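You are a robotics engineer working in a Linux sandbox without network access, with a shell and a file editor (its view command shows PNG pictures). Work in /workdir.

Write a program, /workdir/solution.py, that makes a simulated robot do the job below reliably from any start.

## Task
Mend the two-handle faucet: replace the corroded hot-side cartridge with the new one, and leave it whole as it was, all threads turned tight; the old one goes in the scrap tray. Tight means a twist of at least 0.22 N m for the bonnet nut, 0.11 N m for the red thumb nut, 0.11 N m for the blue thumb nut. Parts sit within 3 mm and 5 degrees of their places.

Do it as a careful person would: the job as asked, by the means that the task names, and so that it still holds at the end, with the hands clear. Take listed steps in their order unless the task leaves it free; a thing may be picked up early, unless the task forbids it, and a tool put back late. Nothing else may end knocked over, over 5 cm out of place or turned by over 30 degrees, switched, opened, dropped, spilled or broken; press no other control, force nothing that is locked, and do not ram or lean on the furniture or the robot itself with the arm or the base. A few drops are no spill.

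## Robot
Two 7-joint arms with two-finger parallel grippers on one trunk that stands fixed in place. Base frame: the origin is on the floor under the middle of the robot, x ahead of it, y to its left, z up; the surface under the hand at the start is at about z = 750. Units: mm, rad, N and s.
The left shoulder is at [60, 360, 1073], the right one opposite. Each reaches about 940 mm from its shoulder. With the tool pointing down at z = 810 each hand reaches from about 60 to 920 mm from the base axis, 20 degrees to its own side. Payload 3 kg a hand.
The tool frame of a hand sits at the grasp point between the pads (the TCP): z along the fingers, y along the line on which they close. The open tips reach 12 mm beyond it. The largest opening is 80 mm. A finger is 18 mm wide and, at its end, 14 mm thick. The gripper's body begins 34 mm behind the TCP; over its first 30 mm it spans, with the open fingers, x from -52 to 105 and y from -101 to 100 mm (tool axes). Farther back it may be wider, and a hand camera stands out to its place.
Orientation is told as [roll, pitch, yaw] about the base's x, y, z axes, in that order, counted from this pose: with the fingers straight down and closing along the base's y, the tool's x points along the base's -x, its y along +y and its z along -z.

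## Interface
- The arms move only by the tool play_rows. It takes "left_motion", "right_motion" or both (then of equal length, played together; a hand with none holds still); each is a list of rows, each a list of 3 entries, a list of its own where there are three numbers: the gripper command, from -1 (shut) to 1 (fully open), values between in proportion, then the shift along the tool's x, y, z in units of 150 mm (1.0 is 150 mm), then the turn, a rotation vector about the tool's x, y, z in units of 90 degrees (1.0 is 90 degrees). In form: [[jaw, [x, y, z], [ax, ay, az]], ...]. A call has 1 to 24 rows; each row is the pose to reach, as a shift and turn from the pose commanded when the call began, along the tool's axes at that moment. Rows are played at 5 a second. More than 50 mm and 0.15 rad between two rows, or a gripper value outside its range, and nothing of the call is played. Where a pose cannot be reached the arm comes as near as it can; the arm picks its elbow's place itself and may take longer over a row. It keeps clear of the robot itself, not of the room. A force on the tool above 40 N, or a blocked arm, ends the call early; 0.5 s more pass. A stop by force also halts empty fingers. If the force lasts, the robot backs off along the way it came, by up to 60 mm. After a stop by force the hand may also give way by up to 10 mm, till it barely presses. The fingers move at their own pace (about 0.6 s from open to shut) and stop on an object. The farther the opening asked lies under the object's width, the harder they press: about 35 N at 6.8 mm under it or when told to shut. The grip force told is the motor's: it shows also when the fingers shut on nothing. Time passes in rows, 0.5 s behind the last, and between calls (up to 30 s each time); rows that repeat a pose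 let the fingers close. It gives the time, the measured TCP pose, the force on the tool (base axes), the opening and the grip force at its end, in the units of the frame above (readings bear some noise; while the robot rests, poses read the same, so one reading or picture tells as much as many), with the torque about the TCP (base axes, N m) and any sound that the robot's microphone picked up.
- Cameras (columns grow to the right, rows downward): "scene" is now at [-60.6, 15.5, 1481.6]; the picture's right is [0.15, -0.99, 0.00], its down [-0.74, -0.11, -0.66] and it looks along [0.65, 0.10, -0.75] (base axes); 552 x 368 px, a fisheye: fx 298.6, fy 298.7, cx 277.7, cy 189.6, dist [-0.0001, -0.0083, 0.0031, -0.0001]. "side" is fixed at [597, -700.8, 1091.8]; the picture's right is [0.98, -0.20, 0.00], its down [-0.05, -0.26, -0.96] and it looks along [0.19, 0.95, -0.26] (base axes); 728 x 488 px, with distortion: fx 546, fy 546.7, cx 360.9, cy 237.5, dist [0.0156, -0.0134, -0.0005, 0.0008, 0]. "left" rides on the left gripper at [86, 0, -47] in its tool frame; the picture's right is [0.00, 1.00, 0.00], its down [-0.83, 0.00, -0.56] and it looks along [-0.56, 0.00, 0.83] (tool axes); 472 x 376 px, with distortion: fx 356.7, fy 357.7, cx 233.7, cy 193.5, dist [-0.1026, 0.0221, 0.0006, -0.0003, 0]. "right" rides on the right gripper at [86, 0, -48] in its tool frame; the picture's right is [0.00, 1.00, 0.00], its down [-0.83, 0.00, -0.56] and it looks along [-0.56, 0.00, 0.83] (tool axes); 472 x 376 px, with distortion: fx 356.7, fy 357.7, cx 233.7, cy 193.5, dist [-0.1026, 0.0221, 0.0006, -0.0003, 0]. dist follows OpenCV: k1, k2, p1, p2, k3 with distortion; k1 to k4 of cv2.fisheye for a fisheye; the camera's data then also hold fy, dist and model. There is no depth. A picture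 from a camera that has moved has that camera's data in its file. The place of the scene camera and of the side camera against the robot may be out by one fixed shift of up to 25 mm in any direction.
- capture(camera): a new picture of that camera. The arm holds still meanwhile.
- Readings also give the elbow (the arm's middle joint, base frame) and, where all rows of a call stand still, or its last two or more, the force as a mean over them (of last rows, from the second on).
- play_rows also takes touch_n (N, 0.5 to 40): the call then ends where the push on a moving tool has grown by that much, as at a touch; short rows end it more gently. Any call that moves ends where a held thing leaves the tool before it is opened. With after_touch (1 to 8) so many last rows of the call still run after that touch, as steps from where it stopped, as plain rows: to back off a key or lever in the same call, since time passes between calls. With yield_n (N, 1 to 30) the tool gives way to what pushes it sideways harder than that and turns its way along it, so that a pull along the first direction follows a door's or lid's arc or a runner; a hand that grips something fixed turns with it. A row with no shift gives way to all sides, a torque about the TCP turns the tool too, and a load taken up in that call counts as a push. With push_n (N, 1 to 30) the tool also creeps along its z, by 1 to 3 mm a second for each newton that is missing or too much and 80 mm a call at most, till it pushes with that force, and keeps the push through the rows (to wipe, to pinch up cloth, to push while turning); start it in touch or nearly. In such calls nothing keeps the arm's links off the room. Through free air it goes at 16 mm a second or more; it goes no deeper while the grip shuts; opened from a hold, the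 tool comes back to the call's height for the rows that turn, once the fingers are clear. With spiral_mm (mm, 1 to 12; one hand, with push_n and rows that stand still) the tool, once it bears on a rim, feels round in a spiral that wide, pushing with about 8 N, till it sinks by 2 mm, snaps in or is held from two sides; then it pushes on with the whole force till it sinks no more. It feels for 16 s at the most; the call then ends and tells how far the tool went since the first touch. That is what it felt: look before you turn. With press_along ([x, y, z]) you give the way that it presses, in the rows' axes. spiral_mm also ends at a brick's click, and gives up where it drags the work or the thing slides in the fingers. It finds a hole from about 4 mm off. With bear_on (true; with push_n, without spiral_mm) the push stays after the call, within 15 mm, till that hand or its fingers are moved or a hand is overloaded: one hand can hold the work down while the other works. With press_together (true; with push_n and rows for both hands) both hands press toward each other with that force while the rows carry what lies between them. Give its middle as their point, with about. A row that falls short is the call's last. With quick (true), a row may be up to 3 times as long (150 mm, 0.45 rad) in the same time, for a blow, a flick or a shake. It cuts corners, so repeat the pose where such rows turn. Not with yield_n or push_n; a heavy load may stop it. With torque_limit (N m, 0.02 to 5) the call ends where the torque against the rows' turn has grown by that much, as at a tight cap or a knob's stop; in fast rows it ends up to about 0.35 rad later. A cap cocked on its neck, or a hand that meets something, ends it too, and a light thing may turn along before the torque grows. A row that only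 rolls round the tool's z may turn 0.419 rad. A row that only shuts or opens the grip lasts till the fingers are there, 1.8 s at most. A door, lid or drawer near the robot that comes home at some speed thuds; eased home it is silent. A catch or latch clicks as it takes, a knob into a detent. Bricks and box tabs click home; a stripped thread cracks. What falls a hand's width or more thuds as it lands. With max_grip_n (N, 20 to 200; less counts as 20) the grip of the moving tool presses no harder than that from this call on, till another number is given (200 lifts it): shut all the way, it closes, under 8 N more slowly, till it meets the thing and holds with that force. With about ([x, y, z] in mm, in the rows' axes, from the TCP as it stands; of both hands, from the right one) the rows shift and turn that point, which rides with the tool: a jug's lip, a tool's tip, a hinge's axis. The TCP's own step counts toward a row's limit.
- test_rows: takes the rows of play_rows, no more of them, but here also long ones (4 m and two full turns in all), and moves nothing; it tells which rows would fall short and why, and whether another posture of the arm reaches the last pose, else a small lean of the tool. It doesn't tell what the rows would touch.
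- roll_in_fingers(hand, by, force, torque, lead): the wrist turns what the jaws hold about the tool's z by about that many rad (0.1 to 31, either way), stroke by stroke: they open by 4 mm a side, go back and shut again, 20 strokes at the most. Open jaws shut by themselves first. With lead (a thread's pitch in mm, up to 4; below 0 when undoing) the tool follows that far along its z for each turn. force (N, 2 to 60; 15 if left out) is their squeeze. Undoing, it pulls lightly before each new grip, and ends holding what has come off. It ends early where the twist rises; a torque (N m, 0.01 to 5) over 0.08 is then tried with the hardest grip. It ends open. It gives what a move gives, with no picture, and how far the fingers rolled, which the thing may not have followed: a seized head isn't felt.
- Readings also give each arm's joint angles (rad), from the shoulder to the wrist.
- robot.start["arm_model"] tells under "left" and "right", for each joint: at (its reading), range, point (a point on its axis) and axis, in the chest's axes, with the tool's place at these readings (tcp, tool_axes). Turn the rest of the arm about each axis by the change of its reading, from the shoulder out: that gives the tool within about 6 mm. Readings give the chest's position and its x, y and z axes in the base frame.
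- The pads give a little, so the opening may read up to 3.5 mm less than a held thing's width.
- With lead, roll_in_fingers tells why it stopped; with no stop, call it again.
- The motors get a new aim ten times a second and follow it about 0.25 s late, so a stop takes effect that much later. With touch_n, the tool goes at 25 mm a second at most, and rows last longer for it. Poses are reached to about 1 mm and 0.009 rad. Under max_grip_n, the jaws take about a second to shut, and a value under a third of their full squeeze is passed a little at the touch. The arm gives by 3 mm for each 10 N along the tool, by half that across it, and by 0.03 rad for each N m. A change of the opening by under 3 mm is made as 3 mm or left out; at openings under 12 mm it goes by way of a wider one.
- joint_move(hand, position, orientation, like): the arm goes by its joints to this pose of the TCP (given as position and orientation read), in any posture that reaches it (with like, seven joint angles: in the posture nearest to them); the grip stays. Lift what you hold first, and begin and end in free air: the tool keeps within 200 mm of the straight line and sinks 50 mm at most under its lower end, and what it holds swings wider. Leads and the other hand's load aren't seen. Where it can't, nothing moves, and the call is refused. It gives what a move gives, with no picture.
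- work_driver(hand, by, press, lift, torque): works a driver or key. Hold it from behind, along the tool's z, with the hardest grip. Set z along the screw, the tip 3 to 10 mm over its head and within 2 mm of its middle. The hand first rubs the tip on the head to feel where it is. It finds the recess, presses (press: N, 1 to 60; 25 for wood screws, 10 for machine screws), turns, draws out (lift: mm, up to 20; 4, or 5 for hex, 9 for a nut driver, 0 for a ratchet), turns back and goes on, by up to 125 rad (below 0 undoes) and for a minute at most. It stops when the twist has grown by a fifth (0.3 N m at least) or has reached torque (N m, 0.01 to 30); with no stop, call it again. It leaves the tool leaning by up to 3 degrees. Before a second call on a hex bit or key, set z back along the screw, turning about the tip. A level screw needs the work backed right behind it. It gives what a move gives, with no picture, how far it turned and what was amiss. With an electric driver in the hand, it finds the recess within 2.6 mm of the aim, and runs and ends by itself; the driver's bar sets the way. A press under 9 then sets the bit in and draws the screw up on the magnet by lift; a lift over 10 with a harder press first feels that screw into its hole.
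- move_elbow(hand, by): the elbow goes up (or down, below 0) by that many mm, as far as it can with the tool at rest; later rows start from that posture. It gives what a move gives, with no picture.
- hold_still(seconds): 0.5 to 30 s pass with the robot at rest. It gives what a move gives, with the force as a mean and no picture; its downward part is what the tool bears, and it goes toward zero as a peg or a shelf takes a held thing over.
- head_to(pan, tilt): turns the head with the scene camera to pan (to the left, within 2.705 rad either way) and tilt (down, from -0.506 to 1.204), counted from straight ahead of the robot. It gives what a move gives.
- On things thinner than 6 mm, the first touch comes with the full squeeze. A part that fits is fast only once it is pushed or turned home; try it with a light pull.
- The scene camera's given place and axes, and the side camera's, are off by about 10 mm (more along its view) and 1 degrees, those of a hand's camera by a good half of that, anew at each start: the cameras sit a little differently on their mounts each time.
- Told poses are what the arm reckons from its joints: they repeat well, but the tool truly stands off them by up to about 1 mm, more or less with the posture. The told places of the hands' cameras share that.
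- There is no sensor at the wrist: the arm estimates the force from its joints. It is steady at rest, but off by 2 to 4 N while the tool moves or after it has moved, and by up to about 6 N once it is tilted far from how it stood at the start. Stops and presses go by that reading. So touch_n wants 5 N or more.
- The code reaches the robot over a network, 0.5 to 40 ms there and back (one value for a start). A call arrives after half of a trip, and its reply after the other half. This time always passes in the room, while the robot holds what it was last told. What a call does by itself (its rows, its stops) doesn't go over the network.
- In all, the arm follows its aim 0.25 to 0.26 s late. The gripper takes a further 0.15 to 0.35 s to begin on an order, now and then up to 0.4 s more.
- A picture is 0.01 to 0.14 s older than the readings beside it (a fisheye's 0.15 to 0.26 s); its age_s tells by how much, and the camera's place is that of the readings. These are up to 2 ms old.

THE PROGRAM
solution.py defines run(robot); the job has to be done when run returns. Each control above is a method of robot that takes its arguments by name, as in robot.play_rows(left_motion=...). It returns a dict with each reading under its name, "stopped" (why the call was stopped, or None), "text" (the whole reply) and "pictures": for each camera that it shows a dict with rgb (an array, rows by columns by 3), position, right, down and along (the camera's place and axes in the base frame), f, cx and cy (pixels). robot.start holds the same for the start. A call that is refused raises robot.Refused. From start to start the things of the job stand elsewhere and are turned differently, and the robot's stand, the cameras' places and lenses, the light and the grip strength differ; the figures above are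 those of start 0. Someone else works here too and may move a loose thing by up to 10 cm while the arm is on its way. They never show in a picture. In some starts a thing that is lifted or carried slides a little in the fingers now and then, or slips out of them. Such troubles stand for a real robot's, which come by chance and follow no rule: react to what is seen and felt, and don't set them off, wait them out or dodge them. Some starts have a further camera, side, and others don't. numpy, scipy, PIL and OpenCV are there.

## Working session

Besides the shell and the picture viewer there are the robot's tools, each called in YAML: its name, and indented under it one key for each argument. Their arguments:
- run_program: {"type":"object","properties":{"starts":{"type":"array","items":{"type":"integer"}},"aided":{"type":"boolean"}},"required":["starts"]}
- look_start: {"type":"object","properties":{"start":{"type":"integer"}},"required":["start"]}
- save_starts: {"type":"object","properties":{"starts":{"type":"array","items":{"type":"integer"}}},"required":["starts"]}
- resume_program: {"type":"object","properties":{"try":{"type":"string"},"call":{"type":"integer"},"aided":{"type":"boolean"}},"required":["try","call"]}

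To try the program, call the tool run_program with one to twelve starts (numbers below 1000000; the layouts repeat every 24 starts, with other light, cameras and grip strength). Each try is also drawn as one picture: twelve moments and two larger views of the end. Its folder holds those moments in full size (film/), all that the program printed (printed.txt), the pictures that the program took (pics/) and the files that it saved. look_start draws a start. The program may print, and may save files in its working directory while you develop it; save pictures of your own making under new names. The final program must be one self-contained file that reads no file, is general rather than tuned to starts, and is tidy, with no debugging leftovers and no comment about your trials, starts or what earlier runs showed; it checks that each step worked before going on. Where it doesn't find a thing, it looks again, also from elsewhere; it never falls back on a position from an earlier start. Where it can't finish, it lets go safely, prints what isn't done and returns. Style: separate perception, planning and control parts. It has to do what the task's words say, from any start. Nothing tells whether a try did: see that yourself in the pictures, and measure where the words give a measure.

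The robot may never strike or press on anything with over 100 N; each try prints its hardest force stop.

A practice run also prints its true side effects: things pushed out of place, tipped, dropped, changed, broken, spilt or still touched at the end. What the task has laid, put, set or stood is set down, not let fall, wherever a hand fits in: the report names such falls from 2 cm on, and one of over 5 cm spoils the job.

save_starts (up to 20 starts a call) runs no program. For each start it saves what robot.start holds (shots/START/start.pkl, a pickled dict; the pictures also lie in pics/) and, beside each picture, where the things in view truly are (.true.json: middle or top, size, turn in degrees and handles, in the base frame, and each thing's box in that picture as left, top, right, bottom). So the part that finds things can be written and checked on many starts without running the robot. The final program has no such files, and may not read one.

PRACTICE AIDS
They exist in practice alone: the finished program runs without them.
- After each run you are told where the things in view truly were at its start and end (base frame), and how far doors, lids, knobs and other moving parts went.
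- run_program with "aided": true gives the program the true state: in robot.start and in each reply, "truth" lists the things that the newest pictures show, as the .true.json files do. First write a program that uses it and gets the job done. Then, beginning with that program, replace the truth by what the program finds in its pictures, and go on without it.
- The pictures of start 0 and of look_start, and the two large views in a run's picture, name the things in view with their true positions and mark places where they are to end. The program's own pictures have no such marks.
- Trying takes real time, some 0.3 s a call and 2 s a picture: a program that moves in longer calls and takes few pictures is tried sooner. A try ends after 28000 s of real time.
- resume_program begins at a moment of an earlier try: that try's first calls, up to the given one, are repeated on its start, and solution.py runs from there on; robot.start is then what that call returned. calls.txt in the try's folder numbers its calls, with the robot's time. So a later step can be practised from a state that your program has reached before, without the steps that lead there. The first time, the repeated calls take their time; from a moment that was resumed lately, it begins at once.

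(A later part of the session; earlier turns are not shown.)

run_program:
  starts: [0,3,5,7,9,11,16,22]
  aided: true

```text
start 0: the program ran to its end; ended at 356 s after 296 calls; force stops 0; side effects: tap core worn is still touched; picture: runs/011_start0/film.png
truly, at the start (base frame, mm): two-handle faucet middle [730.0, 60.0, 816.0], turned -90.0 degrees; new cartridge middle [773.0, 296.0, 790.0], turned -3.0 degrees; trim cover middle [773.0, 162.0, 818.0], turned -90.0 degrees; faucet handle middle [773.0, 162.0, 852.0], turned -90.0 degrees; trim cover middle [773.0, -42.0, 818.0], turned -90.0 degrees; faucet handle middle [773.0, -42.0, 852.0], turned -90.0 degrees; red thumb nut middle [773.0, 162.0, 874.0], turned -90.0 degrees; blue thumb nut middle [773.0, -42.0, 874.0], turned -90.0 degrees; scrap tray inside top [740.0, -180.0, 754.0], turned -90.0 degrees; spares dish middle [773.0, 296.0, 757.0], turned -93.0 degrees; scrap tray middle [740.0, -180.0, 761.0], turned -90.0 degrees
truly, at the end (base frame, mm): two-handle faucet middle [729.0, 60.0, 816.0], turned -89.0 degrees; new cartridge middle [773.0, 296.0, 790.0], turned -3.0 degrees; trim cover middle [623.0, 403.0, 766.0], turned -90.0 degrees; faucet handle middle [623.0, 303.0, 763.0], turned -90.0 degrees; trim cover middle [772.0, -41.0, 818.0], turned -89.0 degrees; faucet handle middle [773.0, -41.0, 852.0], turned -89.0 degrees; bonnet nut middle [621.0, 222.0, 762.0], turned -105.0 degrees; red thumb nut middle [622.0, 222.0, 758.0], turned 100.0 degrees; blue thumb nut middle [773.0, -41.0, 874.0], turned -89.0 degrees; corroded hot-side cartridge middle [633.0, -74.0, 932.0], turned -90.0 degrees; scrap tray inside top [740.0, -180.0, 754.0],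 turned -90.0 degrees; scrap tray middle [740.0, -180.0, 761.0], turned -90.0 degrees; spares dish middle [773.0, 296.0, 757.0], turned -93.0 degrees
truly, parts that move: brown carton back bottom flap turns from 90 (shut) to 0 (open) degrees: 0 at the start, 0 to 0 on the way, 0 at the end; brown carton front bottom flap turns from 90 (shut) to 0 (open) degrees: 0 at the start, 0 to 0 on the way, 0 at the end; brown carton left bottom flap turns from 90 (shut) to 0 (open) degrees: 0 at the start, 0 to 0 on the way, 0 at the end

start 3: the program ran to its end; ended at 369 s after 305 calls; force stops 2, the hardest at 42 N; side effects: none; picture: runs/011_start3/film.png
truly, at the start (base frame, mm): two-handle faucet middle [730.0, 60.0, 816.0], turned -90.0 degrees; new cartridge middle [758.0, 302.0, 790.0], turned 28.0 degrees; trim cover middle [773.0, 162.0, 818.0], turned -90.0 degrees; faucet handle middle [773.0, 162.0, 852.0], turned -90.0 degrees; trim cover middle [773.0, -42.0, 818.0], turned -90.0 degrees; faucet handle middle [773.0, -42.0, 852.0], turned -90.0 degrees; red thumb nut middle [773.0, 162.0, 874.0], turned -90.0 degrees; blue thumb nut middle [773.0, -42.0, 874.0], turned -90.0 degrees; scrap tray inside top [740.0, -180.0, 754.0], turned -90.0 degrees; scrap tray middle [740.0, -180.0, 761.0], turned -90.0 degrees; spares dish middle [758.0, 302.0, 757.0], turned -62.0 degrees
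truly, at the end (base frame, mm): two-handle faucet middle [729.0, 60.0, 816.0], turned -90.0 degrees; new cartridge middle [758.0, 302.0, 790.0], turned 28.0 degrees; trim cover middle [643.0, 381.0, 766.0], turned -90.0 degrees; faucet handle middle [603.0, 302.0, 763.0], turned -90.0 degrees; trim cover middle [773.0, -41.0, 818.0], turned -90.0 degrees; faucet handle middle [773.0, -41.0, 852.0], turned -90.0 degrees; bonnet nut middle [601.0, 443.0, 759.0], turned -105.0 degrees; red thumb nut middle [623.0, 221.0, 758.0], turned 100.0 degrees; blue thumb nut middle [773.0, -41.0, 874.0], turned -90.0 degrees; corroded hot-side cartridge middle [619.0, -97.0, 786.0], turned -90.0 degrees; scrap tray inside top [740.0, -180.0, 754.0], turned -90.0 degrees; scrap tray middle [740.0, -180.0, 761.0], turned -90.0 degrees
truly, parts that move: brown carton back bottom flap turns from 90 (shut) to 0 (open) degrees: 0 at the start, 0 to 0 on the way, 0 at the end; brown carton front bottom flap turns from 90 (shut) to 0 (open) degrees: 0 at the start, 0 to 0 on the way, 0 at the end; brown carton left bottom flap turns from 90 (shut) to 0 (open) degrees: 0 at the start, 0 to 0 on the way, 0 at the end

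start 5: the program ran to its end; ended at 344 s after 283 calls; force stops 1, the hardest at 40 N; side effects: tap nut hot is still touched; picture: runs/011_start5/film.png
truly, at the start (base frame, mm): two-handle faucet middle [730.0, 110.0, 816.0], turned -90.0 degrees; new cartridge middle [771.0, 354.0, 790.0], turned -15.0 degrees; trim cover middle [773.0, 212.0, 818.0], turned -90.0 degrees; faucet handle middle [773.0, 212.0, 852.0], turned -90.0 degrees; trim cover middle [773.0, 8.0, 818.0], turned -90.0 degrees; faucet handle middle [773.0, 8.0, 852.0], turned -90.0 degrees; red thumb nut middle [773.0, 212.0, 874.0], turned -90.0 degrees; blue thumb nut middle [773.0, 8.0, 874.0], turned -90.0 degrees; scrap tray inside top [740.0, -130.0, 754.0], turned -90.0 degrees; scrap tray middle [740.0, -130.0, 761.0], turned -90.0 degrees; spares dish middle [771.0, 354.0, 757.0], turned -105.0 degrees
truly, at the end (base frame, mm): two-handle faucet middle [730.0, 110.0, 816.0], turned -90.0 degrees; new cartridge middle [771.0, 354.0, 790.0], turned -15.0 degrees; trim cover middle [625.0, 456.0, 766.0], turned -89.0 degrees; faucet handle middle [624.0, 351.0, 763.0], turned -90.0 degrees; trim cover middle [773.0, 8.0, 818.0], turned -90.0 degrees; faucet handle middle [773.0, 8.0, 852.0], turned -90.0 degrees; bonnet nut middle [502.0, 360.0, 1003.0], turned 159.0 degrees; red thumb nut middle [625.0, 271.0, 758.0], turned 109.0 degrees; blue thumb nut middle [773.0, 8.0, 874.0], turned -90.0 degrees; corroded hot-side cartridge middle [772.0, 212.0, 838.0], turned -90.0 degrees; scrap tray inside top [740.0, -130.0, 754.0], turned -90.0 degrees; spares dish middle [771.0, 354.0, 757.0], turned -105.0 degrees; scrap tray middle [740.0, -130.0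, 761.0], turned -90.0 degrees
truly, parts that move: brown carton back bottom flap turns from 90 (shut) to 0 (open) degrees: 0 at the start, 0 to 0 on the way, 0 at the end; brown carton front bottom flap turns from 90 (shut) to 0 (open) degrees: 0 at the start, 0 to 0 on the way, 0 at the end; brown carton left bottom flap turns from 90 (shut) to 0 (open) degrees: 0 at the start, 0 to 0 on the way, 0 at the end

start 7: the program ran to its end; ended at 339 s after 284 calls; force stops 1, the hardest at 40 N; side effects: tap nut hot is still touched; picture: runs/011_start7/film.png
truly, at the start (base frame, mm): two-handle faucet middle [730.0, 60.0, 816.0], turned -90.0 degrees; new cartridge middle [760.0, 294.0, 790.0], turned 0.0 degrees; trim cover middle [773.0, 162.0, 818.0], turned -90.0 degrees; faucet handle middle [773.0, 162.0, 852.0], turned -90.0 degrees; trim cover middle [773.0, -42.0, 818.0], turned -90.0 degrees; faucet handle middle [773.0, -42.0, 852.0], turned -90.0 degrees; red thumb nut middle [773.0, 162.0, 874.0], turned -90.0 degrees; blue thumb nut middle [773.0, -42.0, 874.0], turned -90.0 degrees; scrap tray inside top [740.0, -180.0, 754.0], turned -90.0 degrees; scrap tray middle [740.0, -180.0, 761.0], turned -90.0 degrees; spares dish middle [760.0, 294.0, 757.0], turned -90.0 degrees
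truly, at the end (base frame, mm): two-handle faucet middle [729.0, 60.0, 816.0], turned -90.0 degrees; new cartridge middle [760.0, 294.0, 790.0], turned 0.0 degrees; trim cover middle [645.0, 381.0, 766.0], turned -90.0 degrees; faucet handle middle [603.0, 301.0, 763.0], turned -90.0 degrees; trim cover middle [773.0, -41.0, 818.0], turned -90.0 degrees; faucet handle middle [773.0, -41.0, 852.0], turned -90.0 degrees; bonnet nut middle [501.0, 360.0, 1005.0], turned 160.0 degrees; red thumb nut middle [624.0, 221.0, 758.0], turned 100.0 degrees; blue thumb nut middle [773.0, -41.0, 874.0], turned -90.0 degrees; corroded hot-side cartridge middle [772.0, 162.0, 838.0], turned -90.0 degrees; scrap tray inside top [740.0, -180.0, 754.0], turned -90.0 degrees; spares dish middle [760.0, 294.0, 757.0], turned -90.0 degrees; scrap tray middle [740.0, -180.0, 761.0], turned -90.0 degrees
truly, parts that move: brown carton back bottom flap turns from 90 (shut) to 0 (open) degrees: 0 at the start, 0 to 0 on the way, 0 at the end; brown carton front bottom flap turns from 90 (shut) to 0 (open) degrees: 0 at the start, 0 to 0 on the way, 0 at the end; brown carton left bottom flap turns from 90 (shut) to 0 (open) degrees: 0 at the start, 0 to 0 on the way, 0 at the end

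start 9: the program ran to its end; ended at 374 s after 319 calls; force stops 0; side effects: none; picture: runs/011_start9/film.png
truly, at the start (base frame, mm): two-handle faucet middle [730.0, 60.0, 816.0], turned -90.0 degrees; new cartridge middle [752.0, 284.0, 790.0], turned 0.0 degrees; trim cover middle [773.0, 162.0, 818.0], turned -90.0 degrees; faucet handle middle [773.0, 162.0, 852.0], turned -90.0 degrees; trim cover middle [773.0, -42.0, 818.0], turned -90.0 degrees; faucet handle middle [773.0, -42.0, 852.0], turned -90.0 degrees; red thumb nut middle [773.0, 162.0, 874.0], turned -90.0 degrees; blue thumb nut middle [773.0, -42.0, 874.0], turned -90.0 degrees; scrap tray inside top [740.0, -180.0, 754.0], turned -90.0 degrees; scrap tray middle [740.0, -180.0, 761.0], turned -90.0 degrees; spares dish middle [752.0, 284.0, 757.0], turned -90.0 degrees
truly, at the end (base frame, mm): two-handle faucet middle [729.0, 60.0, 816.0], turned -90.0 degrees; new cartridge middle [752.0, 284.0, 790.0], turned 0.0 degrees; trim cover middle [644.0, 381.0, 766.0], turned -89.0 degrees; faucet handle middle [605.0, 304.0, 763.0], turned -90.0 degrees; trim cover middle [773.0, -41.0, 818.0], turned -90.0 degrees; faucet handle middle [773.0, -41.0, 852.0], turned -90.0 degrees; bonnet nut middle [603.0, 443.0, 759.0], turned -109.0 degrees; red thumb nut middle [622.0, 223.0, 758.0], turned 99.0 degrees; blue thumb nut middle [773.0, -41.0, 874.0], turned -90.0 degrees; corroded hot-side cartridge middle [617.0, -96.0, 786.0], turned -90.0 degrees; scrap tray inside top [740.0, -180.0, 754.0], turned -90.0 degrees; spares dish middle [752.0, 284.0, 757.0], turned -90.0 degrees; scrap tray middle [740.0, -180.0, 761.0], turned -90.0 degrees
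truly, parts that move: brown carton back bottom flap turns from 90 (shut) to 0 (open) degrees: 0 at the start, 0 to 0 on the way, 0 at the end; brown carton front bottom flap turns from 90 (shut) to 0 (open) degrees: 0 at the start, 0 to 0 on the way, 0 at the end; brown carton left bottom flap turns from 90 (shut) to 0 (open) degrees: 0 at the start, 0 to 0 on the way, 0 at the end

start 11: the program ran to its end; ended at 353 s after 283 calls; force stops 1, the hardest at 40 N; side effects: tap nut hot is still touched; picture: runs/011_start11/film.png
truly, at the start (base frame, mm): two-handle faucet middle [730.0, 160.0, 816.0], turned -90.0 degrees; new cartridge middle [758.0, 413.0, 790.0], turned -32.0 degrees; trim cover middle [773.0, 262.0, 818.0], turned -90.0 degrees; faucet handle middle [773.0, 262.0, 852.0], turned -90.0 degrees; trim cover middle [773.0, 58.0, 818.0], turned -90.0 degrees; faucet handle middle [773.0, 58.0, 852.0], turned -90.0 degrees; red thumb nut middle [773.0, 262.0, 874.0], turned -90.0 degrees; blue thumb nut middle [773.0, 58.0, 874.0], turned -90.0 degrees; scrap tray inside top [740.0, -80.0, 754.0], turned -90.0 degrees; scrap tray middle [740.0, -80.0, 761.0], turned -90.0 degrees; spares dish middle [758.0, 413.0, 757.0], turned -122.0 degrees
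truly, at the end (base frame, mm): two-handle faucet middle [730.0, 160.0, 816.0], turned -90.0 degrees; new cartridge middle [758.0, 413.0, 790.0], turned -32.0 degrees; trim cover middle [622.0, 503.0, 766.0], turned -89.0 degrees; faucet handle middle [603.0, 402.0, 763.0], turned -90.0 degrees; trim cover middle [773.0, 59.0, 818.0], turned -90.0 degrees; faucet handle middle [773.0, 59.0, 852.0], turned -90.0 degrees; bonnet nut middle [501.0, 363.0, 1005.0], turned 161.0 degrees; red thumb nut middle [625.0, 322.0, 758.0], turned 77.0 degrees; blue thumb nut middle [773.0, 59.0, 874.0], turned -90.0 degrees; corroded hot-side cartridge middle [772.0, 262.0, 838.0], turned -90.0 degrees; scrap tray inside top [740.0, -80.0, 754.0], turned -90.0 degrees; spares dish middle [758.0, 413.0, 757.0], turned -122.0 degrees; scrap tray middle [740.0, -80.0, 761.0], turned -90.0 degrees
truly, parts that move: brown carton back bottom flap turns from 90 (shut) to 0 (open) degrees: 0 at the start, 0 to 0 on the way, 0 at the end; brown carton front bottom flap turns from 90 (shut) to 0 (open) degrees: 0 at the start, 0 to 0 on the way, 0 at the end; brown carton left bottom flap turns from 90 (shut) to 0 (open) degrees: 0 at the start, 0 to 0 on the way, 0 at the end

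start 16: the program ran to its end; ended at 386 s after 319 calls; force stops 0; side effects: none; picture: runs/011_start16/film.png
truly, at the start (base frame, mm): two-handle faucet middle [730.0, 60.0, 816.0], turned -90.0 degrees; new cartridge middle [751.0, 283.0, 790.0], turned -3.0 degrees; trim cover middle [773.0, 162.0, 818.0], turned -90.0 degrees; faucet handle middle [773.0, 162.0, 852.0], turned -90.0 degrees; trim cover middle [773.0, -42.0, 818.0], turned -90.0 degrees; faucet handle middle [773.0, -42.0, 852.0], turned -90.0 degrees; red thumb nut middle [773.0, 162.0, 874.0], turned -90.0 degrees; blue thumb nut middle [773.0, -42.0, 874.0], turned -90.0 degrees; scrap tray inside top [740.0, -180.0, 754.0], turned -90.0 degrees; scrap tray middle [740.0, -180.0, 761.0], turned -90.0 degrees; spares dish middle [751.0, 283.0, 757.0], turned -93.0 degrees
truly, at the end (base frame, mm): two-handle faucet middle [729.0, 60.0, 816.0], turned -89.0 degrees; new cartridge middle [751.0, 283.0, 790.0], turned -3.0 degrees; trim cover middle [643.0, 382.0, 766.0], turned -90.0 degrees; faucet handle middle [603.0, 302.0, 763.0], turned -90.0 degrees; trim cover middle [772.0, -41.0, 818.0], turned -89.0 degrees; faucet handle middle [773.0, -41.0, 852.0], turned -89.0 degrees; bonnet nut middle [601.0, 442.0, 759.0], turned -107.0 degrees; red thumb nut middle [621.0, 222.0, 758.0], turned 101.0 degrees; blue thumb nut middle [773.0, -41.0, 874.0], turned -89.0 degrees; corroded hot-side cartridge middle [618.0, -98.0, 786.0], turned -90.0 degrees; scrap tray inside top [740.0, -180.0, 754.0], turned -90.0 degrees; spares dish middle [751.0, 283.0, 757.0], turned -93.0 degrees; scrap tray middle [740.0, -180.0, 761.0], turned -90.0 degrees
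truly, parts that move: brown carton back bottom flap turns from 90 (shut) to 0 (open) degrees: 0 at the start, 0 to 0 on the way, 0 at the end; brown carton front bottom flap turns from 90 (shut) to 0 (open) degrees: 0 at the start, 0 to 0 on the way, 0 at the end; brown carton left bottom flap turns from 90 (shut) to 0 (open) degrees: 0 at the start, 0 to 0 on the way, 0 at the end

start 22: the program ran to its end; ended at 366 s after 296 calls; force stops 0; side effects: tap core worn is still touched; picture: runs/011_start22/film.png
truly, at the start (base frame, mm): two-handle faucet middle [730.0, -40.0, 816.0], turned -90.0 degrees; new cartridge middle [766.0, 205.0, 790.0], turned -1.0 degrees; trim cover middle [773.0, 62.0, 818.0], turned -90.0 degrees; faucet handle middle [773.0, 62.0, 852.0], turned -90.0 degrees; trim cover middle [773.0, -142.0, 818.0], turned -90.0 degrees; faucet handle middle [773.0, -142.0, 852.0], turned -90.0 degrees; red thumb nut middle [773.0, 62.0, 874.0], turned -90.0 degrees; blue thumb nut middle [773.0, -142.0, 874.0], turned -90.0 degrees; scrap tray inside top [740.0, -280.0, 754.0], turned -90.0 degrees; spares dish middle [766.0, 205.0, 757.0], turned -91.0 degrees
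truly, at the end (base frame, mm): two-handle faucet middle [730.0, -40.0, 816.0], turned -90.0 degrees; new cartridge middle [766.0, 205.0, 790.0], turned -1.0 degrees; trim cover middle [624.0, 301.0, 766.0], turned -90.0 degrees; faucet handle middle [624.0, 202.0, 763.0], turned -90.0 degrees; trim cover middle [773.0, -141.0, 818.0], turned -90.0 degrees; faucet handle middle [773.0, -141.0, 852.0], turned -90.0 degrees; bonnet nut middle [622.0, 122.0, 762.0], turned -106.0 degrees; red thumb nut middle [623.0, 122.0, 758.0], turned 103.0 degrees; blue thumb nut middle [773.0, -141.0, 874.0], turned -90.0 degrees; corroded hot-side cartridge middle [655.0, -139.0, 956.0], turned -90.0 degrees; scrap tray inside top [740.0, -280.0, 754.0], turned -90.0 degrees; scrap tray middle [740.0, -280.0, 761.0], turned -90.0 degrees; spares dish middle [766.0, 205.0, 757.0], turned -91.0 degrees
truly, parts that move: brown carton back bottom flap turns from 90 (shut) to 0 (open) degrees: 0 at the start, 0 to 0 on the way, 0 at the end; brown carton front bottom flap turns from 90 (shut) to 0 (open) degrees: 0 at the start, 0 to 0 on the way, 0 at the end; brown carton left bottom flap turns from 90 (shut) to 0 (open) degrees: 0 at the start, 0 to 0 on the way, 0 at the end
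```

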